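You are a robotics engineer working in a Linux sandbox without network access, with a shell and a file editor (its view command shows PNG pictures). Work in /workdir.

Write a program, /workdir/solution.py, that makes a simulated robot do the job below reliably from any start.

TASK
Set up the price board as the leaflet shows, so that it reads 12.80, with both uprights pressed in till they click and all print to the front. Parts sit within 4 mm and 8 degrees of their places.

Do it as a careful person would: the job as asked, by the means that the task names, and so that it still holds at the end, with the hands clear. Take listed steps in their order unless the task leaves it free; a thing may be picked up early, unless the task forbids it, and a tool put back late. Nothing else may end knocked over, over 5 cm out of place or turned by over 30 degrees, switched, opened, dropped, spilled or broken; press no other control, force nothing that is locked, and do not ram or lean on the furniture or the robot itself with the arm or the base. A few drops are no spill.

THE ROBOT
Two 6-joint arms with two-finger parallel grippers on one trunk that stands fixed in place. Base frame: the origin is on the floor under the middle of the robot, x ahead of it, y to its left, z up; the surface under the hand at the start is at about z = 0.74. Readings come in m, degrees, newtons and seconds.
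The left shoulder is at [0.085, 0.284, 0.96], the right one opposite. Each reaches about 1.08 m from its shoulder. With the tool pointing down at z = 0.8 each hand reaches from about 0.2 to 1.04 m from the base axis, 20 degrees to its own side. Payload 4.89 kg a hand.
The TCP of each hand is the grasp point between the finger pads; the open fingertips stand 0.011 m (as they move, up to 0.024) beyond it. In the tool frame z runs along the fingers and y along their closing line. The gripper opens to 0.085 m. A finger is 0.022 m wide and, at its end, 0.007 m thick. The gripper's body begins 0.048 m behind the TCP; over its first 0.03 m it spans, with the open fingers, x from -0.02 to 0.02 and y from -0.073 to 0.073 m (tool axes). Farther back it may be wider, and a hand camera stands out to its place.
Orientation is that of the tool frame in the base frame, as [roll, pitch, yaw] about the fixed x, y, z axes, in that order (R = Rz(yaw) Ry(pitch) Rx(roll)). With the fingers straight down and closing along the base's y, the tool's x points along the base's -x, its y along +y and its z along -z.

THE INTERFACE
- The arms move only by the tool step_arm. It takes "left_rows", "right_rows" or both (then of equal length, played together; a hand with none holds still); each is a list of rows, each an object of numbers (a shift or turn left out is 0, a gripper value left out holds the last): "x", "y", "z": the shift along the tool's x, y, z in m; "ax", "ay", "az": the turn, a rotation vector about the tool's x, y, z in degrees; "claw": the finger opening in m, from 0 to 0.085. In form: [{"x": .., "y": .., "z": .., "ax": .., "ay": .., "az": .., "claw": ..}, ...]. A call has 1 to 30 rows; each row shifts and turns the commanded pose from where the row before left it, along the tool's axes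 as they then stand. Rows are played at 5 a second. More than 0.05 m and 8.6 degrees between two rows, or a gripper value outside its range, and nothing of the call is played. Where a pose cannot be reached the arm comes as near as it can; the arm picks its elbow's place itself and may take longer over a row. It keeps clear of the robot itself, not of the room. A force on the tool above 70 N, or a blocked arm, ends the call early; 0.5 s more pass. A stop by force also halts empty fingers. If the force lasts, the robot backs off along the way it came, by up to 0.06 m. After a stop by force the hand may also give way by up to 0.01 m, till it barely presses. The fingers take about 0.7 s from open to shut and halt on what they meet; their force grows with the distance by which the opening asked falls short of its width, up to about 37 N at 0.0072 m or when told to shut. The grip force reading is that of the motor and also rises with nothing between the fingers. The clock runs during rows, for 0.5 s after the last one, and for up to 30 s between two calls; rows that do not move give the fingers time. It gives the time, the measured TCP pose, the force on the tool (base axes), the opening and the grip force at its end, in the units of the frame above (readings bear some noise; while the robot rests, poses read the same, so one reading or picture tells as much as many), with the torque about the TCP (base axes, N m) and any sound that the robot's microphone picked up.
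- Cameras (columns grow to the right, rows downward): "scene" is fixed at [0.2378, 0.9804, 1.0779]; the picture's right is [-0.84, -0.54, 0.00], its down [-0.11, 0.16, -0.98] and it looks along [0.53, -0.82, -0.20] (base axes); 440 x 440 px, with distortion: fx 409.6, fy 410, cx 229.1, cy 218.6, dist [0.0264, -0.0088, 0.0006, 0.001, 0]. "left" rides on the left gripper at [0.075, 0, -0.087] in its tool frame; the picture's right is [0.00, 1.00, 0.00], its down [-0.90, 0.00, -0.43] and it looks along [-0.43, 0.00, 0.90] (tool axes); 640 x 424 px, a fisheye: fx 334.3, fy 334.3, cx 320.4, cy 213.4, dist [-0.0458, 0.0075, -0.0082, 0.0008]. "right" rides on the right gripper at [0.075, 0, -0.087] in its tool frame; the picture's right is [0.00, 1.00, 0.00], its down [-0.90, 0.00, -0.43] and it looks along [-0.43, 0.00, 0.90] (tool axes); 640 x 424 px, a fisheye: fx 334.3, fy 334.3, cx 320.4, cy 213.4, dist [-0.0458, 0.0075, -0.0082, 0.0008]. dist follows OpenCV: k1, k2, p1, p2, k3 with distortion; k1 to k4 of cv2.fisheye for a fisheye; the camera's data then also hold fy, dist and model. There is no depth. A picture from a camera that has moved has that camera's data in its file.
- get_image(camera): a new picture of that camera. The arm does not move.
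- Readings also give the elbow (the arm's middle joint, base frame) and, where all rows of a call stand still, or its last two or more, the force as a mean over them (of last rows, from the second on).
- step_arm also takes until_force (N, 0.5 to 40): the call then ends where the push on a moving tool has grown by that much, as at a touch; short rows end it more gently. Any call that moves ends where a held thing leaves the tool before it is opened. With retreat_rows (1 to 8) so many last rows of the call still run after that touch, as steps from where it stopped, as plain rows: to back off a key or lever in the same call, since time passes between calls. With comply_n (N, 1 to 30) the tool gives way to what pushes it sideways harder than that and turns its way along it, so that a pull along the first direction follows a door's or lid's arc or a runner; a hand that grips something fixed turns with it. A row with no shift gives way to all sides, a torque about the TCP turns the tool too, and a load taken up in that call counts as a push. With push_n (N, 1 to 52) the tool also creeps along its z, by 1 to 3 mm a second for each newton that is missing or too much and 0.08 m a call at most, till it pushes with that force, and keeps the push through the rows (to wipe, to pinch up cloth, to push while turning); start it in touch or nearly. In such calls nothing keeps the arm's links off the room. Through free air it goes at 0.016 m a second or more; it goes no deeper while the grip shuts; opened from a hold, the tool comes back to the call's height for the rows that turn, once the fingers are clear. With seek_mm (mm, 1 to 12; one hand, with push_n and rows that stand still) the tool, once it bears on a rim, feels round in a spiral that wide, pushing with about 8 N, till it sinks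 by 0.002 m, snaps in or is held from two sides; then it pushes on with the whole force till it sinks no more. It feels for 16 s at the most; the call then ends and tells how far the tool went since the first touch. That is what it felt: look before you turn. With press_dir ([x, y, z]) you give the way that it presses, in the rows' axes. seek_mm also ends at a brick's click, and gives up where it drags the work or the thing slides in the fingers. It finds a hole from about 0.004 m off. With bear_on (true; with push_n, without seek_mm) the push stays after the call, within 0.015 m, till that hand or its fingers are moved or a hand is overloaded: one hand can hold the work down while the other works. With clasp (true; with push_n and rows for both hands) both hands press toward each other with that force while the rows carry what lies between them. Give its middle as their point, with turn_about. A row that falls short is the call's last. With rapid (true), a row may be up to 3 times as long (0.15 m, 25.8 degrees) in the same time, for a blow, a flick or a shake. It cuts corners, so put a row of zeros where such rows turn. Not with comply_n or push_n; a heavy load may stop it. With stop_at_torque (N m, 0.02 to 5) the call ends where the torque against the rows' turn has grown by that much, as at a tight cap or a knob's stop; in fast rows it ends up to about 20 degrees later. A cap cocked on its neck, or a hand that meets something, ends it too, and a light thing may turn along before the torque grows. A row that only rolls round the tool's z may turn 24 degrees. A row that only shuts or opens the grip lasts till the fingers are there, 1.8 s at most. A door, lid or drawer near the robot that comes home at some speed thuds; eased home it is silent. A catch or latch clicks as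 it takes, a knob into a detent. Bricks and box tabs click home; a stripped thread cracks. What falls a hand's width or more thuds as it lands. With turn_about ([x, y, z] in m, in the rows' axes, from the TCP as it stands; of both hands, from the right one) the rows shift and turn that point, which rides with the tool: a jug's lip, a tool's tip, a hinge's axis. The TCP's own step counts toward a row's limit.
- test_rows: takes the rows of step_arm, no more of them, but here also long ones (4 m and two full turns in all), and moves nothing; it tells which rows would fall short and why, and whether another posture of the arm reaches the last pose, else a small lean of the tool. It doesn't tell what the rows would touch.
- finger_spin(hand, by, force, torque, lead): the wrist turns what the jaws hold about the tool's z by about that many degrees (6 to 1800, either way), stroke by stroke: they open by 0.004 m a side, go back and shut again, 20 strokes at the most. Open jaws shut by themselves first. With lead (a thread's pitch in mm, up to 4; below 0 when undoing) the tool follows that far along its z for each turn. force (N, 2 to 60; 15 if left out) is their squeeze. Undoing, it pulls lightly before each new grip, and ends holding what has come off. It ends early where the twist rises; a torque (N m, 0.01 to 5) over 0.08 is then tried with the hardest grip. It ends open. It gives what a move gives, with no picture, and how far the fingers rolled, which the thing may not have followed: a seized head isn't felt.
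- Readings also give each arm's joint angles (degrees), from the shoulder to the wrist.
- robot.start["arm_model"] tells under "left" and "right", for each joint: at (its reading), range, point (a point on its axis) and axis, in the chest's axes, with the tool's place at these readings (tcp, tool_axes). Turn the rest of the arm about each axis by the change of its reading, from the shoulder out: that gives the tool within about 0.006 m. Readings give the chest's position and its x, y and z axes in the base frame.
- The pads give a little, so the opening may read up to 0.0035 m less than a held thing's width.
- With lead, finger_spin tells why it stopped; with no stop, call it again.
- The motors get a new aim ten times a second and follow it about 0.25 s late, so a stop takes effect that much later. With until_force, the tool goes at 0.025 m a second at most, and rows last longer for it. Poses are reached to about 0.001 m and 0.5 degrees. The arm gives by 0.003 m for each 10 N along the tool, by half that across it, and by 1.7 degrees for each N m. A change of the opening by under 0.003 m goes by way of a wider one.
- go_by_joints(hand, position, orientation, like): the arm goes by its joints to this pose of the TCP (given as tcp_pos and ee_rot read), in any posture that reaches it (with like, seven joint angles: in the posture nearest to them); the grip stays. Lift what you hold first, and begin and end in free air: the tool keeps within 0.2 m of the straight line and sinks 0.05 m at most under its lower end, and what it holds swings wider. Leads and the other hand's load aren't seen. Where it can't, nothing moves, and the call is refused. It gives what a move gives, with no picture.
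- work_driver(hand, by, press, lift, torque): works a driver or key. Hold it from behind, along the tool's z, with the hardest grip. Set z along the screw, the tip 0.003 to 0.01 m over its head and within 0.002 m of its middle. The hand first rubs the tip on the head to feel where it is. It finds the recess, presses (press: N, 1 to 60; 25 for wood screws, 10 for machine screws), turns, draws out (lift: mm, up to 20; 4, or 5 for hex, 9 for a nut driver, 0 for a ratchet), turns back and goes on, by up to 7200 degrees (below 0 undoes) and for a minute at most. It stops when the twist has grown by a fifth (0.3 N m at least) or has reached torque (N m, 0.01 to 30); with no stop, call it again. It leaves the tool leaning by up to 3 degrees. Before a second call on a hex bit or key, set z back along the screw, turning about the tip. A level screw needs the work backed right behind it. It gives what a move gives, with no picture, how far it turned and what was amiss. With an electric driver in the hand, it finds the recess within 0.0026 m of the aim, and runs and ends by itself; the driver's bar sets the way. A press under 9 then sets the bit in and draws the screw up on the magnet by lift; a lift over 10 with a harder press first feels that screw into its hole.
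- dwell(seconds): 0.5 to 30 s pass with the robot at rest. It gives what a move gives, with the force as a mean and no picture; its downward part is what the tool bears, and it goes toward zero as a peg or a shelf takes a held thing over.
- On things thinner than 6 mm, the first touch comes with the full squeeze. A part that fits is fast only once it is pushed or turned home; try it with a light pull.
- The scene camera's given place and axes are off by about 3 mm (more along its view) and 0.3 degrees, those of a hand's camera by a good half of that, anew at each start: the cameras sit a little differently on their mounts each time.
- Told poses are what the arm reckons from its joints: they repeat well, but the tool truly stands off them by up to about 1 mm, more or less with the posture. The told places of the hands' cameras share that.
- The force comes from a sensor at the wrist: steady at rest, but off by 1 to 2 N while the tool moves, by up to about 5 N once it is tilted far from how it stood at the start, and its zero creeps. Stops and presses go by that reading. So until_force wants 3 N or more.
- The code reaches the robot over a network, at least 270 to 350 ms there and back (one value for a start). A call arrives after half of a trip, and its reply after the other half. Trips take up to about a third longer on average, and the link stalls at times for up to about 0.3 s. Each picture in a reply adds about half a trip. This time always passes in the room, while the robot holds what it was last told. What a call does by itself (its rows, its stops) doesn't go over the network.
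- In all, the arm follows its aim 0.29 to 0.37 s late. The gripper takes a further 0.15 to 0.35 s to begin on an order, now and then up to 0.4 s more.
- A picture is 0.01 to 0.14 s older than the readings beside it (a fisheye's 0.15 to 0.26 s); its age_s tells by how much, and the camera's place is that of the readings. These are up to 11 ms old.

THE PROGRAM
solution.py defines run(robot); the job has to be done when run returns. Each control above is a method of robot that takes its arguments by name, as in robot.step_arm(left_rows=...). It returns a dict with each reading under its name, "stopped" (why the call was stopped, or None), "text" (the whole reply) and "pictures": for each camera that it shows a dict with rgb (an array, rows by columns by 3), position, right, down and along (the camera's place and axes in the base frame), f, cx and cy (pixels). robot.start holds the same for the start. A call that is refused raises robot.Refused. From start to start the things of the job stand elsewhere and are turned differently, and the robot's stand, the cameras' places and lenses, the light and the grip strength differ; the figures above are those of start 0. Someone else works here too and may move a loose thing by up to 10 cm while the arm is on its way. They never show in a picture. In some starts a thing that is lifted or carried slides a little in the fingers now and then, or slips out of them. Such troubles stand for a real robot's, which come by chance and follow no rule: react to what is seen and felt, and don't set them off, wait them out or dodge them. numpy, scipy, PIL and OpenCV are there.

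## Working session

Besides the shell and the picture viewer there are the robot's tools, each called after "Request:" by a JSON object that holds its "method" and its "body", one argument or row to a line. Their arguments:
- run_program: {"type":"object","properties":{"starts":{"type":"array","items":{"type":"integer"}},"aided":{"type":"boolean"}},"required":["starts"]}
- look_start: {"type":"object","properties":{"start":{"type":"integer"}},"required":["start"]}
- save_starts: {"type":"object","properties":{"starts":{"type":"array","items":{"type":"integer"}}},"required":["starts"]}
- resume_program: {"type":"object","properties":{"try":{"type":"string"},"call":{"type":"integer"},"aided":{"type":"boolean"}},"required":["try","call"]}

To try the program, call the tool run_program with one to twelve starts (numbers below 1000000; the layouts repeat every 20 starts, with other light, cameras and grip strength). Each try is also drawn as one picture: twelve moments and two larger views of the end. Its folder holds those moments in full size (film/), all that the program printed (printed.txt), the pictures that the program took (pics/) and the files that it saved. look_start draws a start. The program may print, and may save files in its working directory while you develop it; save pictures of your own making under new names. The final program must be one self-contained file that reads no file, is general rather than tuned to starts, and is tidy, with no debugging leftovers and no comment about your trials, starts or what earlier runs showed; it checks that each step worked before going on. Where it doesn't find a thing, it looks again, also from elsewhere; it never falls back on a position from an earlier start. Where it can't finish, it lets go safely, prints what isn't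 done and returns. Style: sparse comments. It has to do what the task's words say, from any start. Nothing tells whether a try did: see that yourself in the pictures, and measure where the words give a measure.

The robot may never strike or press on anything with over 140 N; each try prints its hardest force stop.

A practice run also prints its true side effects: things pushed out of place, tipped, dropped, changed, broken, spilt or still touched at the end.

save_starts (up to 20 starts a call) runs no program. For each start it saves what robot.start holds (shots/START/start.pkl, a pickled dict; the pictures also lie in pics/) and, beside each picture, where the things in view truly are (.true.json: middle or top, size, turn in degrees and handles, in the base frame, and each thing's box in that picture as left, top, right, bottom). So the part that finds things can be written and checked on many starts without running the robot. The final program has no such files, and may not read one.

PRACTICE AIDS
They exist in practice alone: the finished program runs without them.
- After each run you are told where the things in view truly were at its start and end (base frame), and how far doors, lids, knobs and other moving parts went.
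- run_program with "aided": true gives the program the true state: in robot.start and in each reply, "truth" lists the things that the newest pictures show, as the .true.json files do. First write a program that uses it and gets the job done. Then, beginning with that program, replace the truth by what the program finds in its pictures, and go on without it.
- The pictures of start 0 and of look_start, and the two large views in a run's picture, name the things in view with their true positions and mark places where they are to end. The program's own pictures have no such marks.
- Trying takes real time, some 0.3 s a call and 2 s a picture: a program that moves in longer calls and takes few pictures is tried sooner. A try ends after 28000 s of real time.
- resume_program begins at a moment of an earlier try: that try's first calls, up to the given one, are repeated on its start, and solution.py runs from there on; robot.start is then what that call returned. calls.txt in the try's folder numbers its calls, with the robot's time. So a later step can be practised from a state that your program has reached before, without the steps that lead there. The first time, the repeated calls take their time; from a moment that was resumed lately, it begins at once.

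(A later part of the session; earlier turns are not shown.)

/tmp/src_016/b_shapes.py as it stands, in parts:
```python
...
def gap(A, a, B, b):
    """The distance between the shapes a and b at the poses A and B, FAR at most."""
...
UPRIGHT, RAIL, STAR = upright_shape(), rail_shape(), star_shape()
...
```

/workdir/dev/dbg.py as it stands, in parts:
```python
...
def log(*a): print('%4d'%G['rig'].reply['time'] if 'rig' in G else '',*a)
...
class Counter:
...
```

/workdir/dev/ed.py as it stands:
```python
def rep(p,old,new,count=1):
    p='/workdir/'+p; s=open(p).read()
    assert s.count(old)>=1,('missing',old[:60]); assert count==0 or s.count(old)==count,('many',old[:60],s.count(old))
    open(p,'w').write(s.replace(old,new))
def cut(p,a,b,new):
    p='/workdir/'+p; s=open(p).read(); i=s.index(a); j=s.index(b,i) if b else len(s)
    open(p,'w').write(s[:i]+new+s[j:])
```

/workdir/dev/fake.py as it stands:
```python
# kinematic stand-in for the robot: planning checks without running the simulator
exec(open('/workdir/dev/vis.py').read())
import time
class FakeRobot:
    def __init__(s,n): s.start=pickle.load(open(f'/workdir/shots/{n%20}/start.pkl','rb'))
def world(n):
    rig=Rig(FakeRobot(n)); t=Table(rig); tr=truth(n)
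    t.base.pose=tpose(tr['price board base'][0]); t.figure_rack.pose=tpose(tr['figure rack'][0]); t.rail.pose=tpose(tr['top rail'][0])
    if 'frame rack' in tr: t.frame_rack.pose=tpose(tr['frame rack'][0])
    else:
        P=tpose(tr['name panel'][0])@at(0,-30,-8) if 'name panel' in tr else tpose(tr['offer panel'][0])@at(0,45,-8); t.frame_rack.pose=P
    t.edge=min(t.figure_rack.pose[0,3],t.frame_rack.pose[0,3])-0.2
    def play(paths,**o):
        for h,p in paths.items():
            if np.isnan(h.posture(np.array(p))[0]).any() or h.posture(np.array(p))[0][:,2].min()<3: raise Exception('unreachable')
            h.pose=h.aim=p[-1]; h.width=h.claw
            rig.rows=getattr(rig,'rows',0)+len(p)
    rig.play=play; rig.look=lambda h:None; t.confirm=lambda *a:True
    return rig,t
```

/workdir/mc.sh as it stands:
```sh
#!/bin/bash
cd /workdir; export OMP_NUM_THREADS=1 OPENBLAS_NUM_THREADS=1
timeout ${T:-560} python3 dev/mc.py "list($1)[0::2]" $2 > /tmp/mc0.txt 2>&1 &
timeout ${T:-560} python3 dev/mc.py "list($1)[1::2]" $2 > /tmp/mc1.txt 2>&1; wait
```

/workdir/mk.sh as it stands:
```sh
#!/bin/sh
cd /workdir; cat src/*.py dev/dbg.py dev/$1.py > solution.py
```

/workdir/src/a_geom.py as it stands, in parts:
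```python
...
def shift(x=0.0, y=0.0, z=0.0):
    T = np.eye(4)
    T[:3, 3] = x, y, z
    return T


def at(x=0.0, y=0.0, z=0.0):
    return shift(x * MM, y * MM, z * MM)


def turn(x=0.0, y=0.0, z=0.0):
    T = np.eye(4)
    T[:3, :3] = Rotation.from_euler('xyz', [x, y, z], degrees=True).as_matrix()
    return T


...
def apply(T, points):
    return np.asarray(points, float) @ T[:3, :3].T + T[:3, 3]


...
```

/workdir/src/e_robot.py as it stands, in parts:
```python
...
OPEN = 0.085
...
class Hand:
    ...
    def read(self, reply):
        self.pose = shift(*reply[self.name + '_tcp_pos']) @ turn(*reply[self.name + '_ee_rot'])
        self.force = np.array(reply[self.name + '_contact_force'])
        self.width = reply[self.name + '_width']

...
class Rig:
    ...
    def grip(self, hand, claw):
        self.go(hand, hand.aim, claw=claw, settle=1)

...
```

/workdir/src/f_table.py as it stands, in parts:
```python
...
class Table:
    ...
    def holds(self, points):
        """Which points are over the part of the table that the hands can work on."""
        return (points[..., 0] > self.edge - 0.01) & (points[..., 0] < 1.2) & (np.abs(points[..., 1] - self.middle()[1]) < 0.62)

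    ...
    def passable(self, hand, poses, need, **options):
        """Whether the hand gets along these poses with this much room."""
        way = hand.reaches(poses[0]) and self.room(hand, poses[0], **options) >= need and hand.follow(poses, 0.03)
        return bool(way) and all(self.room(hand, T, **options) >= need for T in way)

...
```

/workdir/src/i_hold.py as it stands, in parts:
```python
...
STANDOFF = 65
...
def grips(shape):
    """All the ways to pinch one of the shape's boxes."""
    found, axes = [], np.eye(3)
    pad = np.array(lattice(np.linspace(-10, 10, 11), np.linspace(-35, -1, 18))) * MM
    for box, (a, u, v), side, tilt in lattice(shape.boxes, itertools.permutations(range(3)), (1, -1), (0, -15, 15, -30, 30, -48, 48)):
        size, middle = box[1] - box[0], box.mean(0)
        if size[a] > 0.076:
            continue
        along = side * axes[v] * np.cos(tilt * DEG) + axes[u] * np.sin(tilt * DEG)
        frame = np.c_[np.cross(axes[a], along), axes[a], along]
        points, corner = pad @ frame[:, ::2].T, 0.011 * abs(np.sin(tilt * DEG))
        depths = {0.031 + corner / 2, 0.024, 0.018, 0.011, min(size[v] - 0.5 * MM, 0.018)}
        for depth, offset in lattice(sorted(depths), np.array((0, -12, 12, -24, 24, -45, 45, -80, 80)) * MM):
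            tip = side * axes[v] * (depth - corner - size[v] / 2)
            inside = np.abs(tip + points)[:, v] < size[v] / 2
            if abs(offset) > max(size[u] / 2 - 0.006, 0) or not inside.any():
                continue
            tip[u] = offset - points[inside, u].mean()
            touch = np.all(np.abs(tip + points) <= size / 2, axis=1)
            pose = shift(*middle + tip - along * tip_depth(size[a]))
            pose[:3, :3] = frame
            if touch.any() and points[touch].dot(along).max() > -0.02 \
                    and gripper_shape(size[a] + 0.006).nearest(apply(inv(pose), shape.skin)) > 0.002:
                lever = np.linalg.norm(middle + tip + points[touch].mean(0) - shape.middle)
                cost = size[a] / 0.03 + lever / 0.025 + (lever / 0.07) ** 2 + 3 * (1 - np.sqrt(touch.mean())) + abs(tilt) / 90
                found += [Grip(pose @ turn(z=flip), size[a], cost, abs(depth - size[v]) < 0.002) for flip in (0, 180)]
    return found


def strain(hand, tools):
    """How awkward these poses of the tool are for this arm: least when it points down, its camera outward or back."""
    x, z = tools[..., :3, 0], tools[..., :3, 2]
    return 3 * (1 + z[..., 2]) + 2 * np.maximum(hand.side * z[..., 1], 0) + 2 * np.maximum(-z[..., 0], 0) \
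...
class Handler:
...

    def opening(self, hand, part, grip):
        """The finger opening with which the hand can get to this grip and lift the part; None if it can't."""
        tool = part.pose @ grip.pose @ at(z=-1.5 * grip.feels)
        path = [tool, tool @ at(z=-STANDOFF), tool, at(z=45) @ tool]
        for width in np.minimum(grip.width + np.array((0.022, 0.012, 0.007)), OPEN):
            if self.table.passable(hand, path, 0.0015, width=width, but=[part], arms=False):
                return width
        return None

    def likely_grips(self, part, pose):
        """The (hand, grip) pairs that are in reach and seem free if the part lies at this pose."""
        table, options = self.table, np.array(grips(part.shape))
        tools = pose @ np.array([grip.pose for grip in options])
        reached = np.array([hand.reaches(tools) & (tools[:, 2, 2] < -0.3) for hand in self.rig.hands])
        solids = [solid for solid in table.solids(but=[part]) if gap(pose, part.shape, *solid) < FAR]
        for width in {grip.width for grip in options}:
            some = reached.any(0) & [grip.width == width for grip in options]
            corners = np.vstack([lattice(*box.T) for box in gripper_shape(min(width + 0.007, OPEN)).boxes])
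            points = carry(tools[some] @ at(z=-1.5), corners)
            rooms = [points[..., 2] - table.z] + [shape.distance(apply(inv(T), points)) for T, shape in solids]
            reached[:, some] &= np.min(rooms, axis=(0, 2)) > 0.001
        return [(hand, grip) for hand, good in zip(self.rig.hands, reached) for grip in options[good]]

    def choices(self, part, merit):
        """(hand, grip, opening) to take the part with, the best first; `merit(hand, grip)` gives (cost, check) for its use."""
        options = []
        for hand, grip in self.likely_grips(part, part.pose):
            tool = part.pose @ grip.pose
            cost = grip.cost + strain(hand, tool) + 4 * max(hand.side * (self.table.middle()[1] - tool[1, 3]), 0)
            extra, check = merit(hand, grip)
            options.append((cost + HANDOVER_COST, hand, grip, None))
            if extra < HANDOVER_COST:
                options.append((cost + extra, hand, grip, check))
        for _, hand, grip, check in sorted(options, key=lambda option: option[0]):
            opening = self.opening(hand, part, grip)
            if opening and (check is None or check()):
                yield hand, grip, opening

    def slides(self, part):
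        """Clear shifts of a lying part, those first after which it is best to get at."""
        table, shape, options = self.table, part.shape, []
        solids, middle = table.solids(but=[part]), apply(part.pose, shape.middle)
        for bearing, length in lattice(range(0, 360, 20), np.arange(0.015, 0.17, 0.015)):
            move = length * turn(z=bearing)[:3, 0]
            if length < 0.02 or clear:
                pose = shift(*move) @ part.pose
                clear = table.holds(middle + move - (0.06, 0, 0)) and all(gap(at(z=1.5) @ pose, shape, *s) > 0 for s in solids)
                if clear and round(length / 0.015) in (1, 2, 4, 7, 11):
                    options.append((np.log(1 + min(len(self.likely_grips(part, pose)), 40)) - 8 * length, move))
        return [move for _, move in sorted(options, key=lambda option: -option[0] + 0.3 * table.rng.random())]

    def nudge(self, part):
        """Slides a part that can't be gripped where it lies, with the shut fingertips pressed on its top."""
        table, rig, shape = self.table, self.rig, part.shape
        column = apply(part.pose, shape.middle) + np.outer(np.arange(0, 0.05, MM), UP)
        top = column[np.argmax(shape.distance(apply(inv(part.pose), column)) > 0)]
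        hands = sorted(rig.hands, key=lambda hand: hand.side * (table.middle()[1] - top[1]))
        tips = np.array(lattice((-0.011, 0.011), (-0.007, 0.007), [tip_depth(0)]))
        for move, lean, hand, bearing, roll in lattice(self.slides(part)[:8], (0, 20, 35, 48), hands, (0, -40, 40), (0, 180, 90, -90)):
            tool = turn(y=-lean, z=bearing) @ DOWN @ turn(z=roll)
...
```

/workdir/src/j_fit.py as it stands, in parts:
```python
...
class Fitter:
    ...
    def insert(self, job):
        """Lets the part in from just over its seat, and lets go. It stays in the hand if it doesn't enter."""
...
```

```bash
cd /workdir && cat src/j_fit.py src/k_run.py; cat dev/mc.py dev/ed.py
```

```text
# ---------------------------------------------------------------- fitting the parts

PRICE = '1280'
SEAT = 16
UPRIGHT_TOP = SEAT + 200
HOVER = 12


@dataclasses.dataclass
class Fitting:
    """Where a part goes (mm, in the base's frame), and from where that is watched: (bearing, rise, distance)."""
    part: Thing
    seat: tuple
    mouth: float
    eyes: list
    mates: list = ()
    clicks: bool = False
    clicked: bool = False
    stuck: bool = False
    hand: Hand = None

    @property
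    def depth(self):
        return self.mouth - self.seat[2]

    def high(self, grip):
        """The height over the seat at which the part is clear of it, however far it has slid in this grip."""
        return self.depth + 15 + max(sag(grip.pose, np.eye(4), self.part.shape) / MM, 30)


class Fitter:
    def __init__(self, table):
        self.table, self.rig = table, table.rig
        self.finder = Finder(table)
        self.handler = Handler(table, self.finder)

    def learn_prints(self, rack, hand):
        """Notes the print of the plates in a rack."""
        table = self.table
        for bearing, aim in lattice((0, 15, -15), (-0.02, 0.12)):
            view = table.overlook(hand, apply(rack.pose, (0, aim, 0.04)), (bearing,), 0.2)
            if view is None or not table.confirm(rack, [view]):
                table.locate(rack, hand)
                continue
            for part in [part for part in table.on(rack) if not part.marks]:
                width, thickness, height = part.shape.size / MM
                low = 30 if part is table.star else 16 * (rack is table.figure_rack)
                points = face_points((0, -thickness / 2, (low + height) / 2), (width - 6, 0, height - low - 6))
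                points = points[part.shape.distance(points) < MM]
                seen = view.clear(apply(part.pose, points), table.solids(but=[part]))
                if seen.mean() > 0.8:
                    part.marks = [Mark(points[seen], np.array([0, -1, 0]), shades(view, apply(part.pose, points[seen])))]
            if all(part.marks for part in table.on(rack)):
                return
        raise Trouble(f'the {rack.name} could not be seen from near')

    def read_tiles(self):
        """The tiles by their figures."""
        tiles = self.table.tiles
        lines = [np.vstack([np.linspace(a, b, 30) for stroke in strokes for a, b in zip(stroke, stroke[1:])])
                 for strokes in STROKES.values()]
        scores = np.array([[np.corrcoef(np.exp(-cdist(mark.points[:, ::2] / MM, line).min(1) ** 2 / 12), -mark.shades[:, 1])[0, 1]
                            for mark in (tile.marks[0] for tile in tiles)] for line in lines])
        order = linear_sum_assignment(-scores)[1]
        if scores[range(len(lines)), order].min() < 0.5:
            raise Trouble('the figures could not be read')
        for figure, i in zip(STROKES, order):
            tiles[i].name = f'tile {figure}'
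        return {figure: tiles[i] for figure, i in zip(STROKES, order)}

    def fittings(self):
        """The leaflet's steps, in their order."""
        table, tiles = self.table, self.read_tiles()
        low, side = [(25, 25, 230), (40, 30, 230), (10, 20, 250)], [(75, 25, 265), (90, 28, 280), (60, 25, 300)]
        front, near = [(12, 15, 270), (25, 20, 270), (0, 25, 270)], [(20, 22, 230), (35, 25, 230), (5, 25, 250)]
        row = zip([tiles[figure] for figure in PRICE] + [table.unit], SLOTS)
        return [Fitting(tile, (x, STRIP_Y, SEAT), STRIP_TOP, low) for tile, x in row][::-1] \
            + [Fitting(upright, (x, SOCKET_Y, SEAT), SOCKET_TOP, side, clicks=True)
               for upright, x in zip(table.uprights, (SOCKET_X, -SOCKET_X))] \
            + [Fitting(part, (0, SOCKET_Y, z), UPRIGHT_TOP, front, table.uprights)
               for part, z in ((table.name_panel, 84), (table.offer_panel, 158), (table.rail, UPRIGHT_TOP - 16))] \
            + [Fitting(table.star, (0, SOCKET_Y, UPRIGHT_TOP - 10), UPRIGHT_TOP + 6, near, [table.rail])]

    def seat(self, job):
        """Where the part is to end, going by the parts that it fits into."""
        pose = self.table.base.pose @ at(*job.seat)
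        if len(job.mates) == 2:
            ends = sorted(apply(inv(pose), [apply(mate.pose, (0, 0, 0.195)) for mate in job.mates]).tolist())
            middle, way = np.mean(ends, axis=0), np.subtract(ends[1], ends[0])
            return pose @ planar(*middle[:2], np.arctan2(way[1], way[0]) / DEG, 0)
        if job.mates:
            x, y, yaw = flat(inv(pose) @ job.mates[0].pose)
            return pose @ planar(x, y, wrap(yaw, 180), 0)
        return pose

    def twin(self, job, hand, grip):
        """The part's turn about its height, if it has no front, that makes this grip easiest at the seat."""
        ways = [turn()] + [turn(z=180)] * (job.part.shape in MARKS)
        return min(ways, key=lambda way: strain(hand, self.seat(job) @ way @ grip.pose))

    def merit(self, job, hand, grip):
        """The cost of fitting the part with this grip, and a function that checks that it can be done."""
        if job.part.sightings is not None or grip.width > 2 * job.part.shape.size.min():
            return np.inf, None
        tool = self.seat(job) @ self.twin(job, hand, grip) @ grip.pose
        path = [tool, tool @ at(z=-STANDOFF), tool, at(z=job.high(grip)) @ tool]
        return strain(hand, tool), lambda: self.table.passable(hand, path, 0.001, width=grip.width + 0.014, but=[job.part], arms=False)

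    def serves(self, job, hand, grip):
        cost, check = self.merit(job, hand, grip)
        return cost < HANDOVER_COST + 1 and check()

    def eye_pose(self, hand, target, bearing, rise, distance):
        """The tool pose for a look at the target from the board's front, this far round to the hand's own side."""
        bearing = yaw_of(self.table.base.pose) - FACING - bearing * hand.side
        eye = target + turn(y=rise, z=bearing)[:3, :3] @ (-distance * MM, 0, 0)
        return self.rig.viewpoint(hand, eye, target + 0.03 * UP, bearing)

    def watch(self, job, hand, grip=None, choice=0):
        """Brings the other hand's camera to where it sees the part go in, out of the way of a hand with this grip."""
        table, observer = self.table, self.rig.other(hand)
        target = apply(table.base.pose, np.multiply((*job.seat[:2], job.mouth), MM))
        tools = [self.seat(job) @ at(z=z) @ self.twin(job, hand, grip) @ grip.pose
                 for z in ((job.depth + HOVER, job.high(grip), 0) if grip else ())]
        eyes = job.eyes[choice % len(job.eyes):] + job.eyes[:choice % len(job.eyes)]
        for eye in eyes + lattice((50, 75, 100, 0), (25, 40), (280, 340)):
            goal = self.eye_pose(observer, target, *eye)
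            sightline = np.array([(goal @ observer.mount)[:3, 3], target])
            clear = observer.reaches(goal) and not any(
                gripper_shape(grip.width).hides(*np.split(apply(inv(tool), sightline), 2))[0] for tool in tools[:1])
            for tool in tools:
                with hand.supposing(tool):
                    clear = clear and table.room(observer, goal, OPEN) > 0.012
            if clear and apart(goal, observer.aim)[0] < 0.01:
                return True
            observer.claw = OPEN
            if clear and table.visit(observer, goal):
                return True
        return False

    def sight(self, job, trust=1.1):
        """Measures the part and what it goes into with both cameras. Tells whether all of them were made out."""
        base = self.table.base
        others = {base: Body(BASE, base.surveyed, (0.8, 0.8, 0.3, 0.1, 0.1, 0.3), reach=4)}
        others.update({mate: Body(mate.shape, mate.pose, (0.8, 0.8, 0.7, 0.4, 0.4, 0.7), reach=6) for mate in job.mates})
        views = [self.rig.look(hand) for hand in self.rig.hands]
        return bool(self.handler.measure_part(job.part, views, [job.part.pose, self.seat(job)], others, trust))

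    def offset(self, job):
        """The part's bottom corners from the seat's: the greatest way aside, and the heights of its two ends, in mm."""
        half = job.part.shape.size[0] / 2
        ends = np.array([(-half, 0, 0), (half, 0, 0)])
        off = (apply(inv(self.seat(job)) @ job.part.pose, ends) - ends) / MM
        return np.linalg.norm(off[:, :2], axis=1).max(), off[:, 2]

    def engaged(self, job):
        aside, heights = self.offset(job)
        return aside < 6 and heights.max() < job.depth - 4 and apart(self.seat(job), job.part.pose)[1] < 10

    def bring(self, job, height, force):
        """Moves the held part to this height over its seat. Tells whether something stopped it."""
        hand = job.part.carrier
        goal = self.seat(job) @ at(z=height) @ inv(job.part.offset) @ hand.lag()
        return self.rig.go(hand, goal, step=0.005, spin=2, until_force=force)

    def line_up(self, job, attempt):
        """Carries the held part to just over its seat. Tells whether it is seen there."""
        table, rig, handler, part = self.table, self.rig, self.handler, job.part
        hand = part.carrier
        part.offset = part.offset @ self.twin(job, hand, handler.hold_on(part))
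        table.travel(hand, self.seat(job) @ at(z=job.high(handler.hold_on(part))) @ inv(part.offset))
        if not self.watch(job, hand, handler.hold_on(part), attempt):
            raise Trouble('its place cannot be watched')
        if not self.sight(job):
            handler.sight_held(part)
            if not table.confirm(table.base, [rig.look(rig.other(hand))]):
                table.locate(table.base, rig.other(hand))
            return False
        for _ in range(3 * self.serves(job, hand, handler.hold_on(part))):
            if self.bring(job, job.depth + HOVER, 8):
                rig.go(hand, at(z=20) @ hand.aim)
            if not self.sight(job):
                return False
            aside, heights = self.offset(job)
            if aside < 2 and np.abs(heights - job.depth - HOVER).max() < 4:
                return True
        return False

    def insert(self, job):
        """Lets the part in from just over its seat, and lets go. It stays in the hand if it doesn't enter."""
        rig, hand = self.rig, job.part.carrier
        rig.clicked = False
        stopped = self.bring(job, job.depth + 4, 8)
        for depth in (11, 32)[:1 + (job.depth > 50)]:
            stopped = stopped or self.bring(job, job.depth - depth, 10)
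            if not (self.sight(job, 1.4) and self.engaged(job) or rig.clicked):
                rig.go(hand, at(z=depth + 25) @ hand.aim, step=0.01)
                return
        if stopped:
            rig.go(hand, at(z=-self.offset(job)[1].max() - 5) @ hand.aim, step=0.003, until_force=12)
        else:
            self.bring(job, -5, 10)
        if job.clicks and not rig.clicked:
            rig.go(hand, at(z=-12) @ hand.aim, step=0.003, until_force=20)
        job.clicked, job.stuck, job.hand = job.clicks and rig.clicked, False, hand
        rig.go(hand, at(z=max(hand.force[2], 0) * 0.3) @ hand.aim, settle=1)
        self.handler.release(job.part, self.table.base)

    def press(self, job, hand):
        """Presses on the part's top with the shut fingers, at its higher end."""
        table, rig, part = self.table, self.rig, job.part
        heights = self.offset(job)[1]
        x = np.clip((heights[1] - heights[0]) * 30, -70, 70) * (len(job.mates) == 2)
        top = apply(part.pose, (x * MM, 0, part.shape.bounds[1, 2]))
        tools = [shift(*top) @ turn(z=yaw_of(table.base.pose) + yaw) @ DOWN @ shift(z=-tip_depth(0)) for yaw in (0, 180, 90, -90)]
        table.park(rig.other(hand))
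        for tool in sorted(tools, key=lambda tool: apart(tool, hand.aim)[1]):
            if table.passable(hand, [at(z=z) @ tool for z in (-heights.max(), 30)], 0.001, width=0.0, but=[part]):
                table.travel(hand, at(z=30) @ tool, 0.0)
                rig.clicked = False
                rig.go(hand, at(z=-heights.max() - 12) @ tool, step=0.003, until_force=25 if job.clicks else 14)
                job.clicked |= job.clicks and rig.clicked
                rig.go(hand, at(z=50) @ tool)
                rig.grip(hand, 0.02)
                return

    def finish(self, job):
        """Looks at the part that was let go, and presses it home if need be. Tells whether it sits."""
        part, hand = job.part, job.hand or self.rig.right
        part.pass_to(self.table.base)
        for presses in range(4):
            seen = not presses and self.sight(job) or any(self.watch(job, hand, None, k) and self.sight(job) for k in range(2))
            if not seen or not self.engaged(job):
                part.pass_to(None)
                part.lost = True
                return False
            height = self.offset(job)[1].max()
            if job.clicked or height < (3.5 if presses else 2.8) and (presses or not job.clicks):
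                return True
            if presses < 3:
                self.press(job, hand)
        job.stuck = True
        return False

    def fit_part(self, job):
        handler, part = self.handler, job.part
        merit, problem, attempts = functools.partial(self.merit, job), 'it did not go in', itertools.count()
        self.finder.remember(part)
        for _ in range(30):
            hand = handler.holder(part)
            try:
                if part.lost:
                    self.finder.seek(part, [self.seat(job) @ at(z=z) for z in np.arange(0, job.depth, 55)])
                    handler.recognise(part)
                elif not hand and part.sightings is None and self.engaged(job) and not job.stuck:
                    if self.finish(job):
                        return
                elif not hand:
                    handler.take(part, merit, lambda hand, grip: self.serves(job, hand, grip) and self.watch(job, hand, grip))
                elif part.sightings is not None:
                    handler.inspect(part)
                elif not self.serves(job, hand, handler.hold_on(part)):
                    handler.hand_over(part, merit)
                elif self.line_up(job, next(attempts)):
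                    self.insert(job)
            except Dropped:
                handler.lose(part)
            except Trouble as trouble:
                problem = trouble
        raise Trouble(f'the {part.name} is not fitted: {problem}')

    def clear_rail(self):
        """Lays the top rail on the frame rack, out of the base's way."""
        table, handler, rail = self.table, self.handler, self.table.rail
        home = table.frame_rack.pose @ at(*RAIL_HOME) @ shift(*RAIL.middle)

        def place():
            swing = turn(z=wrap(yaw_of(home) - yaw_of(rail.pose), 180))
            return shift(*home[:3, 3]) @ swing @ shift(*-apply(rail.pose, RAIL.middle)) @ rail.pose

        def merit(hand, grip):
            tool = place() @ grip.pose
            return 0, lambda: table.passable(hand, [at(z=z) @ tool for z in (3, 50)], 0.001, width=0.04, but=[rail], arms=False)

        self.finder.remember(rail)
        for _ in range(6):
            try:
                if not handler.holder(rail):
                    handler.take(rail, merit)
                if handler.holder(rail):
                    handler.lay(rail, place())
                    if not rail.fallen:
                        return table.locate(rail, self.rig.right)
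                    return self.finder.seek(rail)
            except Dropped:
                handler.lose(rail)
                self.finder.seek(rail)
        raise Trouble('the top rail could not be moved out of the way')

    def misplaced(self, jobs):
        """Looks at the whole board from the front. Gives the parts that are not seen in their places."""
        table, rig = self.table, self.rig
        target = apply(table.base.pose, (0, 0, 0.14))
        for hand in rig.hands:
            table.park(hand)
        for hand in rig.hands:
            goals = (self.eye_pose(hand, target, *eye) for eye in lattice((30, 45, 60), (20, 35), (360, 300)))
            hand.claw = OPEN
            any(table.drive(hand, table.route(hand, goal)) for goal in goals)
        bodies = {job.part: Body(job.part.shape, job.part.pose, (1.5,) * 6, reach=4) for job in jobs}
        bodies[table.base] = Body(BASE, table.base.pose, (3, 3, 0.5, 0.1, 0.1, 1))
        table.measure([rig.look(hand) for hand in rig.hands], bodies)
        table.base.pose = bodies[table.base].pose
        for job in jobs:
            job.part.pose = bodies[job.part].pose
        return [job.part for job in jobs
                if bodies[job.part].match < 0.3 or apart(job.part.pose, table.base.pose @ at(*job.seat))[0] > 0.004]

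    def let_go(self):
        """Lays whatever is still held on the table behind the board, and takes the hands away."""
        table = self.table
        for part in [part for hand in self.rig.hands for part in table.on(hand)]:
            way = table.middle() + (0.18, 0, 0) - apply(part.pose, part.shape.middle)
            way[2] = table.z - apply(part.pose, part.shape.skin)[:, 2].min()
            try:
                table.park(self.rig.other(part.carrier))
                self.handler.lay(part, shift(*way) @ part.pose)
            except Dropped:
                self.handler.lose(part)
        table.arrange({hand: table.parking(hand) for hand in self.rig.hands})


# ---------------------------------------------------------------- the job

def place_base(table, fitter):
    mover = BaseMover(table)
    for _ in range(14):
        if mover.in_place():
            return
        if mover.rail_in_the_way():
            fitter.clear_rail()
        else:
            mover.step()
    raise Trouble('the base could not be turned to the front')


def run(robot):
    table = Table(Rig(robot))
    fitter = Fitter(table)
    undone = ['all parts']
    try:
        table.survey()
        place_base(table, fitter)
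        fitter.learn_prints(table.figure_rack, table.rig.left)
        fitter.learn_prints(table.frame_rack, table.rig.right)
        jobs = fitter.fittings()
        for i, job in enumerate(jobs):
            undone = [job.part.name for job in jobs[i:]]
            fitter.fit_part(job)
        undone = []
        undone = [part.name for part in fitter.misplaced(jobs)]
    except (Trouble, robot.Refused) as trouble:
        print('Stopped:', trouble)
    if table.edge is not None:
        try:
            fitter.let_go()
        except (Trouble, robot.Refused) as trouble:
            print('The hands are not clear:', trouble)
    print('Not in place: ' + ', '.join(undone) if undone else 'The price board is set up.')
# planning check: a part lies somewhere after a fall; perception is taken as perfect
import sys; ARGS=sys.argv[1:]; sys.argv=sys.argv[:1]; __name__='x'
exec(open('/workdir/dev/fk.py').read())
import traceback
PIC=dict(rgb=np.zeros((424,640,3),np.uint8),f=334.3,cx=320,cy=213,dist=[-0.0458,0.0075,-0.0082,0.0008],model='fisheye')
def likeness(mark,view,pose):
    to_eye = apply(inv(pose), view.pose[:3, 3]) - mark.points.mean(0)
    if mark.normal @ to_eye < 0.4 * np.linalg.norm(to_eye) or view.clear(apply(pose, mark.points[::5])).mean() < 0.5: return None
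    return 0.9 if apart(pose,view.true)[1]<5 else 0.1
def rest(t,part,rng,where):
    sh=part.shape; solids=[s for s in t.solids(but=[part]) if np.linalg.norm(s[0][:2,3]-where[:2])<0.4]
    pts=sh.skin[np.linspace(0,len(sh.skin)-1,150).astype(int)]
    def pen(P):
        w=carry(P,pts); least=w[...,2].min(1)-t.z
        for T,s in solids: least=np.minimum(least,s.distance(apply(inv(T),w)).min(1))
        return least
    def depth(P): return min([gap(P,sh,*s) for s in solids]+[1])
    sides=[T for T in Rotation.create_group('O').as_matrix() if np.abs(T[2])@sh.size<0.03]
    for _ in range(50):
        P=shift(where[0]+rng.normal()*.04,where[1]+rng.normal()*.04,t.z+0.3)@turn(z=rng.uniform(0,360)); P[:3,:3]=P[:3,:3]@sides[rng.integers(len(sides))]; P=P@shift(*-sh.middle)
        Ps=np.array([shift(z=-d)@P for d in np.arange(0,0.31,0.002)]); k=np.argmax(pen(Ps)<0.001); P=Ps[max(k-1,0)]
        for lap in range(25):
            Q=scatter(np.tile(P,(80,1,1)),np.array((1.5,1.5,1.5,2,2,2))*(1 if lap<18 else .3),sh.middle,rng); Q[0]=P
            c=carry(Q,sh.middle[None])[:,0,2]+1e3*np.maximum(-pen(Q),0); P=Q[c.argmin()]
        if apply(P,sh.middle)[2]<t.z+0.065 and depth(P)>-0.0008 and t.holds(apply(P,sh.middle)-(0.03,0,0)): return P
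def setup(seed):
    rng=np.random.default_rng(seed); n=int(rng.integers(20)); rig,t=world(n); m=BaseMover(t); f=fakefit(rig,t); LOG.clear()
    t.base.pose=planar(*m.stand()[0],0.74)
    if floor_gap(flat(t.base.pose),m.obstacles())<0.02 or n==17: t.rail.pose=t.frame_rack.pose@at(*RAIL_HOME)
    jobs=f.fittings(); i=int(rng.integers(len(jobs))) if len(ARGS)<2 else int(rng.choice(eval(ARGS[1]))); job=jobs[i]; part=job.part
    for j in jobs[:i]: j.part.pass_to(t.base); j.part.pose=f.seat(j)
    if not part.marks:
        w,th,h=part.shape.size/MM; low=30 if part is t.star else 16*(i<5); pts=face_points((0,-th/2,(low+h)/2),(w-6,0,h-low-6)); part.marks=[Mark(pts[part.shape.distance(pts)<MM],np.array([0,-1,0]))]
    a,b=part.pose[:3,3],f.seat(job)[:3,3]; P=rest(t,part,rng,a+(b-a)*rng.uniform(0,1))
    ways=turnings(part.shape); S=dict(way=ways[rng.integers(len(ways))])
    def look(h):
        v=View(PIC,h.pose@h.mount,[(x.pose,gripper_shape(x.width)) for x in rig.hands]); v.true=part.pose@S['way']; return v
    rig.look=look
    def seek(p,likely=()):
        t.doubts=[(P,p.shape)]; f.finder.tour(); p.pose=P; vs=f.finder.close_views(P,p.shape); LOG.append('views %d'%len(vs))
        if len(vs)<2: raise Exception('no close views')
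        for v in vs: v.screens+=t.solids()
        p.lost,p.fallen,t.doubts=False,True,[]; p.sightings=[(v,P) for v in vs]
    f.finder.seek=seek
    def held(p):
        LOG.append('meet')
        if p.sightings is not None: p.sightings+=[(look(h),p.pose) for h in rig.hands]
    f.handler.sight_held=held
    oslides=f.handler.slides
    def slides(p): S['moves']=oslides(p); return S['moves']
    f.handler.slides=slides; onudge=f.handler.nudge
    def nudge(p):
        nonlocal P
        og=rig.go
        def go(h,*r,**k):
            if k.get('until_force'): og(h,at(z=8)@r[0]); return 'touch'
            if k.get('step')==0.006: S['move']=r[0][:3,3]-h.aim[:3,3]
            return og(h,*r,**k)
        rig.go=go
        try: onudge(p)
        finally: rig.go=og
        LOG.append('nudge%s'%(S['move'][:2]/MM).round()); P=shift(*S['move'])@P
        Ps=[at(z=-d)@P for d in range(60)]
        P=next((Q for Q in Ps if apply(Q,p.shape.skin)[:,2].min()<t.z+0.0007 or min(gap(Q,p.shape,*s) for s in t.solids())<0.0007),P)
    f.handler.nudge=nudge
    def rem(p): f.finder.tour(); p.pass_to(None); p.lost=True
    f.finder.remember=rem
    return n,rig,t,f,job,P
def _ti(self,*a):
    Exception.__init__(self,*a); LOG.append('T:'+a[0][:40])
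    if sum(l.startswith('T:') for l in LOG)>3: raise Exception('gave up')
Trouble.__init__=_ti
if ARGS:
  for seed in eval(ARGS[0]):
    n,rig,t,f,job,P=setup(seed); t0=time.time()
    if P is None: continue
    try: f.fit_part(job); r='ok'
    except Exception as e: r='FAIL '+repr(e)[:50]
    L=[l.split(' c')[0].split(':')[-1] if not l.startswith('T:') else l for l in LOG if 'watch' not in l[:8]]
    print(seed,'L%d'%n,job.part.name,(apply(P,job.part.shape.middle)/MM).round(),P[2,:3].round(1),r,'%.0fs'%(time.time()-t0),' '.join(dict.fromkeys(L)) if r!='ok' else ' '.join(L),flush=True)
def plan_view(t,hl=(),s=0.9,extra=[]):
    im=np.full((int(760*s),int(1100*s),3),255,np.uint8); P=lambda p:(int((0.6-p[1])*1000*s),int((1.15-p[0])*1000*s))
    items=[(x.pose,x.shape,(0,0,255) if x in hl else (90,90,90)) for x in t.known()]+[(h.pose,gripper_shape(h.width),(255,100,0)) for h in t.rig.hands]+extra
    for T,sh,c in items:
        for b in sh.boxes: cv2.polylines(im,[cv2.convexHull(np.array([P(p) for p in apply(T,lattice(*b.T))]))],True,c,1)
    for h in t.rig.hands: cv2.polylines(im,[np.array([P(p) for p in h.wrist(h.pose)])],False,(255,100,0),2)
    return im
def rep(p,old,new,count=1):
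    p='/workdir/'+p; s=open(p).read()
    assert s.count(old)>=1,('missing',old[:60]); assert count==0 or s.count(old)==count,('many',old[:60],s.count(old))
    open(p,'w').write(s.replace(old,new))
def cut(p,a,b,new):
    p='/workdir/'+p; s=open(p).read(); i=s.index(a); j=s.index(b,i) if b else len(s)
    open(p,'w').write(s[:i]+new+s[j:])
```

```bash
cd /workdir && cat > /tmp/e1.py <<'EOF'
import sys; sys.path.insert(0,'/workdir/dev')
from ed import *
cut('src/i_hold.py','    def opening(self, hand, part, grip):','    def likely_grips','''    def opening(self, hand, part, grip, pose):
        """The finger opening with which the hand can get to this grip and lift the part; None if it can't."""
        tool = pose @ grip.pose @ at(z=-1.5 * grip.feels)
        path = [tool, tool @ at(z=-STANDOFF), tool, at(z=45) @ tool]
        for width in np.minimum(grip.width + np.array((0.022, 0.012, 0.007)), OPEN):
            if self.table.passable(hand, path, 0.0015, width=width, but=[part], arms=False):
                return width
        return None

''')
rep('src/i_hold.py','opening = self.opening(hand, part, grip)','opening = self.opening(hand, part, grip, part.pose)')
cut('src/i_hold.py','    def slides(self, part):','    def nudge','''    def slides(self, part):
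        """Clear shifts of a lying part: first the short ones after which it can be gripped, then the longest."""
        table, shape, options = self.table, part.shape, []
        solids, middle = table.solids(but=[part]), apply(part.pose, shape.middle)

        def clear(move):
            pose = shift(*move) @ at(z=1.5) @ part.pose
            return table.holds(middle + move - (0.06, 0, 0)) and all(gap(pose, shape, *solid) > 0 for solid in solids)

        for bearing in range(0, 360, 20):
            moves = list(itertools.takewhile(clear, np.outer(np.arange(0.015, 0.17, 0.015), turn(z=bearing)[:3, 0])))
            for move in moves[::-3]:
                pose, length = shift(*move) @ part.pose, np.linalg.norm(move)
                likely = self.likely_grips(part, pose)
                tried = [likely[i] for i in table.rng.permutation(len(likely))[:8]]
                free = sum(bool(self.opening(hand, part, grip, pose)) for hand, grip in tried)
                worth = np.log(1 + min(free * len(likely) / len(tried), 40)) + 3 - 8 * length if free else 8 * length
                options.append((worth + 0.3 * table.rng.random(), move))
        return [move for _, move in sorted(options, key=lambda option: -option[0])]

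''')
rep('src/i_hold.py','''for flip in (0, 180)]
    return found
''','''for flip in (0, 180)]
    if shape is STAR:
        spins = [at(z=56) @ turn(y=k * 360 / 14) @ at(z=-56) for k in (-2, -1, 1, 2)]
        found += [dataclasses.replace(grip, pose=spin @ grip.pose) for grip in found for spin in spins
                  if grip.width > 0.06 and abs(grip.pose[1, 2]) > 0.6]
    return found
''')
EOF
python3 /tmp/e1.py; sed -n 1,200p dev/fk.py; cat > /tmp/t.py <<'EOF'
import glob
exec(''.join(open(f).read() for f in sorted(glob.glob('/workdir/src/*.py'))))
import collections
print(collections.Counter(round(g.width*1000) for g in grips(STAR)))
for g in grips(STAR):
    if g.width>0.02 and g.feels and abs(g.pose[1,2])>0.99: print(round(g.width*1000),(g.pose[:3,3]*1000).round(1),g.pose[:3,1].round(2),round(g.cost,1))
print(STAR.edges[-3:]*1000)
EOF
python3 /tmp/t.py
```

```text
exec(open('/workdir/dev/fake.py').read())
import sys
def fakefit(rig,t):
    f=Fitter(t); f.read_tiles=lambda:dict(zip('871024',t.tiles)); f.sight=lambda *a,**k:True
    t.locate=lambda *a:None
    h=f.handler
    oc=h.close_on
    def close_on(hand,part,grip):
        rig.grip=lambda hh,c:(setattr(hh,'claw',c),setattr(hh,'width',max(c,grip.width) if c==0 else c))
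        g=grip.pose; LOG.append('%s:%s c%s d%s p%s'%(part.name[:6],hand.name[0],np.round(g[:3,1]).astype(int),g[:3,2].round(1),(g[:3,3]/MM).round()))
        return oc(hand,part,grip)
    h.close_on=close_on
    def play(paths,**o):
        for hh,p in paths.items():
            if np.isnan(hh.posture(np.array(p))[0]).any() or hh.posture(np.array(p))[0][:,2].min()<3: raise Exception('unreachable')
            hh.pose=hh.aim=p[-1]; hh.width=max(hh.claw,hh.holds)
            rig.rows=getattr(rig,'rows',0)+len(p)
    rig.play=play
    def finish(job): job.part.pose=f.seat(job); return True
    f.finish=finish
    h.sight_held=lambda p:None
    f.finder.remember=lambda part:(f.finder.tour(),setattr(f.finder,'vacated',(part.pose,part.shape)))
    ow=f.watch
    def watch(job,hand,*a):
        r=ow(job,hand,*a); o=rig.other(hand); e=apply(inv(t.base.pose),(o.pose@o.mount)[:3,3])/MM-np.array([*job.seat[:2],job.mouth])
        LOG.append('  watch %s:%s b%.0f r%.0f d%.0f'%(job.part.name[:4],r,np.degrees(np.arctan2(e[0],-e[1])),np.degrees(np.arcsin(e[2]/np.linalg.norm(e))),np.linalg.norm(e))); return r
    f.watch=watch
    return f
LOG=[]
if __name__=='__main__':
  for n in eval(sys.argv[1]):
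    rig,t=world(n); m=BaseMover(t); t0=time.time(); f=fakefit(rig,t); LOG.clear()
    try:
        if m.rail_in_the_way(): f.clear_rail(); t.rail.pose=planar(*flat(t.rail.pose),0.748)
        t.base.pose=planar(*m.stand()[0],0.74)
        jobs=f.fittings()
        for job in jobs: f.fit_part(job)
        f.let_go()
    except Trouble as e: print('TROUBLE',e)
    print(n,'%.1fs'%(time.time()-t0),rig.rows); 
    for l in LOG: 
        k=l.split(':',1)
        if l not in globals().setdefault('SEEN',set()): print('   ',l); SEEN.add(l)
Counter({3: 1398, 69: 664, 24: 130, 48: 32})
24 [  0. -23.  12.] [1. 0. 0.] 4.7
24 [  0. -23.  12.] [-1.  0. -0.] 4.7
24 [ 0. 23. 12.] [1. 0. 0.] 4.7
24 [ 0. 23. 12.] [-1.  0.  0.] 4.7
69 [  0.  -15.7  56. ] [1. 0. 0.] 5.4
69 [  0.  -15.7  56. ] [-1.  0. -0.] 5.4
69 [ 0.  15.7 56. ] [1. 0. 0.] 5.4
69 [ 0.  15.7 56. ] [-1.  0.  0.] 5.4
69 [  0.  -15.7  56. ] [0.62 0.   0.78] 5.4
69 [  0.  -15.7  56. ] [0.9  0.   0.43] 5.4
69 [  0.  -15.7  56. ] [ 0.9   0.   -0.43] 5.4
69 [  0.  -15.7  56. ] [ 0.62  0.   -0.78] 5.4
69 [  0.  -15.7  56. ] [-0.62  0.   -0.78] 5.4
69 [  0.  -15.7  56. ] [-0.9   0.   -0.43] 5.4
69 [  0.  -15.7  56. ] [-0.9   0.    0.43] 5.4
69 [  0.  -15.7  56. ] [-0.62  0.    0.78] 5.4
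69 [ 0.  15.7 56. ] [0.62 0.   0.78] 5.4
69 [ 0.  15.7 56. ] [0.9  0.   0.43] 5.4
69 [ 0.  15.7 56. ] [ 0.9   0.   -0.43] 5.4
69 [ 0.  15.7 56. ] [ 0.62  0.   -0.78] 5.4
69 [ 0.  15.7 56. ] [-0.62  0.   -0.78] 5.4
69 [ 0.  15.7 56. ] [-0.9   0.   -0.43] 5.4
69 [ 0.  15.7 56. ] [-0.9   0.    0.43] 5.4
69 [ 0.  15.7 56. ] [-0.62  0.    0.78] 5.4
[[[-29.24783737   0.          49.32437198]
  [-31.98439481   0.          40.59712726]]

 [[-31.98439481   0.          40.59712726]
  [-23.45494447   0.          37.29530594]]

 [[-23.45494447   0.          37.29530594]
  [-22.13388797   0.          28.24498237]]]
```

```bash
cd /workdir && ./mc.sh "[4,51,37,55]"; cat /tmp/mc0.txt /tmp/mc1.txt | cut -c1-260; ./mk.sh e7; python3 -c "import ast;ast.parse(open('/workdir/solution.py').read())"; cat dev/dbg.py dev/e9.py
```

```text
4 L14 star [778. 254. 742.] [ 0. -1.  0.] ok 10s views 3 l meet r
37 L3 name panel [923. -54. 742.] [-0. -1. -0.] FAIL Exception('no close views') 11s views 3 nudge[120.   0.] views 0
51 L7 star [781. 212. 748.] [-0. -1.  0.] ok 4s views 3 l meet r
55 L19 top rail [690.   9. 766.] [ 0.  1. -0.] ok 14s views 3 nudge[-13. -74.] views 3 r

import pickle, time as _time, traceback
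np.set_printoptions(precision=1,suppress=True,linewidth=200)
SHOTS=[]; CASES=[]; G={}
def log(*a): print('%4d'%G['rig'].reply['time'] if 'rig' in G else '',*a)
def d6(A,B): return untwist(inv(A)@B)/np.repeat([MM,DEG],3)
def wrapm(cls,name):
    def deco(f):
        old=getattr(cls,name); setattr(cls,name,lambda self,*a,**k:f(old,self,*a,**k))
    return deco
@wrapm(Table,'__init__')
def _(old,self,rig): old(self,rig); G['rig']=rig; G['table']=self
@wrapm(Rig,'look')
def _(old,self,hand,*a,**k):
    v=old(self,hand,*a,**k); t=G['table']; v.no=len(SHOTS)
    for th in self.reply.get('truth',{}).get('things',[]) if isinstance(self.reply.get('truth'),dict) else self.reply.get('truth',[]): G.setdefault('truth',{}).setdefault(th['name'],[]).append((len(SHOTS),th))
    SHOTS.append(dict(hand=hand.name,rgb=v.rgb.astype(np.uint8),focal=v.focal,centre=v.centre,dist=v.dist,pose=v.pose.copy(),mend=hand.mend.copy(),
       tools={h.name:(h.pose.copy(),h.width) for h in self.hands},joints={h.name:self.reply[h.name+'_joint angles'] for h in self.hands},t=self.reply['time'],tag=G.get('tag',''),edge=t.edge,
       things=[(x.name,x.pose if x in t.known() else None,getattr(x.carrier,'name',None)) for x in t.things]))
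    return v
@wrapm(Rig,'take')
def _(old,self,reply):
    old(self,reply)
    ex=[l.split('; the commanded')[0] for l in reply['text'].split('\n') if not l.startswith(('left','right','chest','time','truth')) and l.strip() and 'as much as was asked' not in l and 'stops so far' not in l and 'picture' not in l.lower()]
    if ex: log('!!',' | '.join(ex)[:160],[(h.pose[:3,3]/MM).round().tolist()+[round(h.width/MM,1)] for h in self.hands])
def _tinit(self,*a): Exception.__init__(self,*a); log('TROUBLE',*a)
Trouble.__init__=_tinit
@wrapm(Table,'measure')
def _(old,self,views,bodies,*a,**k):
    r=old(self,views,bodies,*a,**k); G.setdefault('meas',[]).append((bodies,[getattr(v,'no',-1) for v in views])); return r
def meas():
    if not G['meas']: return ''
    bs,nos=max(G['meas'],key=lambda m:list(m[0].values())[-1].seen*list(m[0].values())[-1].match)
    return '#%s '%nos[0]+' '.join('%s %.2f/%d'%(t.name[:2],b.match,b.seen) for t,b in bs.items())
def f1(v): return '['+' '.join('%.1f'%x for x in np.ravel(v))+']'
@wrapm(Thing,'credit')
def _(old,self,body,views):
    G['like']=max([G.get('like',-1)]+[s for s in [likeness(m,v,body.pose) for m in self.marks for v in views] if s is not None]); return old(self,body,views)
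@wrapm(Fitter,'sight')
def _(old,self,job,*a,**k):
    G['meas']=[]; G['like']=-1; p=job.part.pose; G['tag']='sight '+job.part.name; r=old(self,job,*a,**k)
    m=d6(p,job.part.pose)
    log('  sight' if r else '  NOSIGHT',meas(),'L%.2f'%G['like'],'MOVED '+f1(m) if np.abs(m).max()>2 else '','at',f1(d6(self.seat(job),job.part.pose))); return r
@wrapm(Fitter,'watch')
def _(old,self,job,hand,*a):
    r=old(self,job,hand,*a)
    if not r: log('  NOWATCH')
    return r
@wrapm(Handler,'sight_held')
def _(old,self,part):
    G['meas']=[]; G['like']=-1; p=part.pose; G['tag']='held '+part.name; old(self,part); log('  held',meas(),'L%.2f'%G['like'],f1(d6(p,part.pose)))
@wrapm(Fitter,'bring')
def _(old,self,job,h,f):
    r=old(self,job,h,f)
    if r or h<0: log('  bring',h,bool(r),f1(d6(self.seat(job),job.part.pose)))
    return r
@wrapm(Fitter,'fit_part')
def _(old,self,job):
    G['tag']='ref '+job.part.name; G['job']=job; log('PART',job.part.name,'call',G['calls']); save_state(job); old(self,job)
@wrapm(Fitter,'press')
def _(old,self,job,hand): log('  PRESS',self.offset(job)); old(self,job,hand)
@wrapm(Fitter,'misplaced')
def _(old,self,jobs):
    G['meas']=[]; G['tag']='final'; r=old(self,jobs); log('final',meas()); log(f1([apart(j.part.pose,self.table.base.pose@at(*j.seat))[0]/MM for j in jobs])); return r
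@wrapm(Handler,'close_on')
def _(old,self,hand,part,grip):
    G['tag']='take '+part.name; r=old(self,hand,part,grip); g=grip.pose
    log('  close',r,hand.name,'w %.1f/%.1f'%(hand.width/MM,grip.width/MM),'feels'*int(grip.feels),'c','xyz'[np.abs(g[:3,1]).argmax()],'d',f1(g[:3,2]),f1(g[:3,3]/MM),'world',f1(hand.pose[:3,2]),'off',f1(d6(part.pose@g,hand.pose)[:3]) if r else ''); return r
@wrapm(Handler,'meet')
def _(old,self,part,visits):
    t0=_time.process_time(); r=old(self,part,visits); log('  meet',len(visits),r,[(h.pose[:3,3]/MM,h.pose[:3,2]) for h in self.rig.hands],'%.0fs'%(_time.process_time()-t0)); return r
@wrapm(Handler,'recognise')
def _(old,self,part):
    if part.sightings is None: return []
    sc=[[likeness(m,v,p@w) for m in part.marks for v,p in part.sightings] for w in turnings(part.shape)]
    r=old(self,part); log('  recognise',len(r),[[round(float(s),2) for s in row if s is not None] for row in sc]); return r
@wrapm(Finder,'seek')
def _(old,self,part,*a):
    G['tag']='seek '+part.name; case=dict(name=part.name,index=self.table.things.index(part),first=len(SHOTS),before=[v.no for v in self.before],vacated=self.vacated[0],likely=list(a[0]) if a else [],marks=[(m.points,m.normal,m.shades) for m in part.marks],tries=[])
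    CASES.append(case); t0=_time.process_time(); old(self,part,*a); case['pose']=part.pose
    log('  found',apply(part.pose,part.shape.middle)/MM,'up',part.pose[2,:3].round(2).tolist(),'%.0fs'%(_time.process_time()-t0))
@wrapm(Finder,'pin_down')
def _(old,self,part,views,region,poses):
    G['meas']=[]; r=old(self,part,views,region,poses); CASES[-1]['tries'].append(([v.no for v in views],poses,r[0].pose)); log('  pin',meas(),'region %.2f %.2f'%(region(poses[:1])[0],region(r[0].pose[None])[0]),apply(r[0].pose,part.shape.middle)/MM); return r
@wrapm(BaseMover,'step')
def _(old,self): log('base',flat(self.base.pose)*[1000,1000,1]); old(self)
def dump(): pickle.dump(SHOTS,open('shots.pkl','wb')); pickle.dump(dict(cases=CASES,states=G.get('states'),truth=G.get('truth'),marks=[[(m.points,m.normal,m.shades) for m in t.marks] for t in G['table'].things]),open('cases.pkl','wb'))
class Counter:
    def __init__(s,r): s._r=r; G['calls']=0
    def __getattr__(s,n):
        v=getattr(s._r,n)
        if n in ('step_arm','get_image','dwell','go_by_joints','test_rows'):
            def f(*a,**k): G['calls']+=1; return v(*a,**k)
            return f
        return v
def save_state(job):
    t=G['table']
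    G.setdefault('states',{})[G['calls']]=dict(job=t.things.index(job.part),edge=t.edge,
      things=[(x.name,x.pose,t.things.index(x.carrier) if x.carrier else None,[(m.points,m.normal,m.shades) for m in x.marks]) for x in t.things],
      hands=[{k:v for k,v in h.__dict__.items()} for h in t.rig.hands])
def load_state(robot,run,call):
    S=pickle.load(open('/workdir/runs/%s/cases.pkl'%run,'rb'))['states'][call]
    rig=Rig.__new__(Rig); rig.robot=robot; rig.reply=dict(robot.start,time=robot.start.get('time',0)); rig.clicked=False; rig.hands=[]
    for d in S['hands']: h=Hand.__new__(Hand); h.__dict__.update(d); rig.hands.append(h)
    rig.left,rig.right=rig.hands; t=Table(rig); t.edge=S['edge']
    for x,(n,p,c,ms) in zip(t.things,S['things']): x.name=n; x.carrier=None; x.offset=p; x.marks=[Mark(*m) for m in ms]
    for x,(n,p,c,ms) in zip(t.things,S['things']): x.pass_to(None if c is None else t.things[c])
    f=Fitter(t); jobs=f.fittings(); i=[j.part for j in jobs].index(t.things[S['job']])
    return t,f,jobs,i
_run=run
def run(robot):
    robot=Counter(robot)
    try: _run(robot)
    except Exception: print(traceback.format_exc()[-900:])
    dump(); log('cpu %.0f'%_time.process_time())
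    print((' '*100+'\n')*22)
# practice only: lets each listed part go once while it is carried to its seat
DROP=dict(parts=None,done=set(),rng=None,now=False,share=(0.25,0.95))
@wrapm(Fitter,'line_up')
def _(old,self,job,attempt):
    if DROP['rng'] is None: DROP['rng']=np.random.default_rng(int(self.rig.robot.start.get('pictures',{}).get('left',{}).get('f',1)*1e3)%100000+DROP.get('seed',0))
    DROP['now']=id(job) not in DROP['done'] and (DROP['parts'] is None or any(k in job.part.name for k in DROP['parts'])); DROP['done'].add(id(job))
    return old(self,job,attempt)
@wrapm(Rig,'play')
def _(old,self,paths,**o):
    h=list(paths)[0]
    if DROP['now'] and h.holds and len(paths)==1:
        DROP['now']=False; p=paths[h]; k=max(1,int(len(p)*DROP['rng'].uniform(*DROP['share'])))
        old(self,{h:p[:k]}); w=h.holds; h.holds=0; h.claw=w+0.004; old(self,{h:p[k:k+2]+[p[min(k+1,len(p)-1)]]}); log('DROP at',f1(h.pose[:3,3]/MM))
        h.claw=0.0; old(self,{h:[h.aim]}); h.holds=w; self.check_holds(); return old(self,{h:p[k+2:] or p[-1:]})
    return old(self,paths,**o)
@wrapm(Fitter,'fit_part')
def _(old,self,job):
    try: old(self,job)
    except Trouble:
        log('FAILED',job.part.name); self.table.doubts=[]
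        if self.handler.holder(job.part) or job.clicks or job.part is self.table.rail or job.part is self.table.name_panel: raise
```

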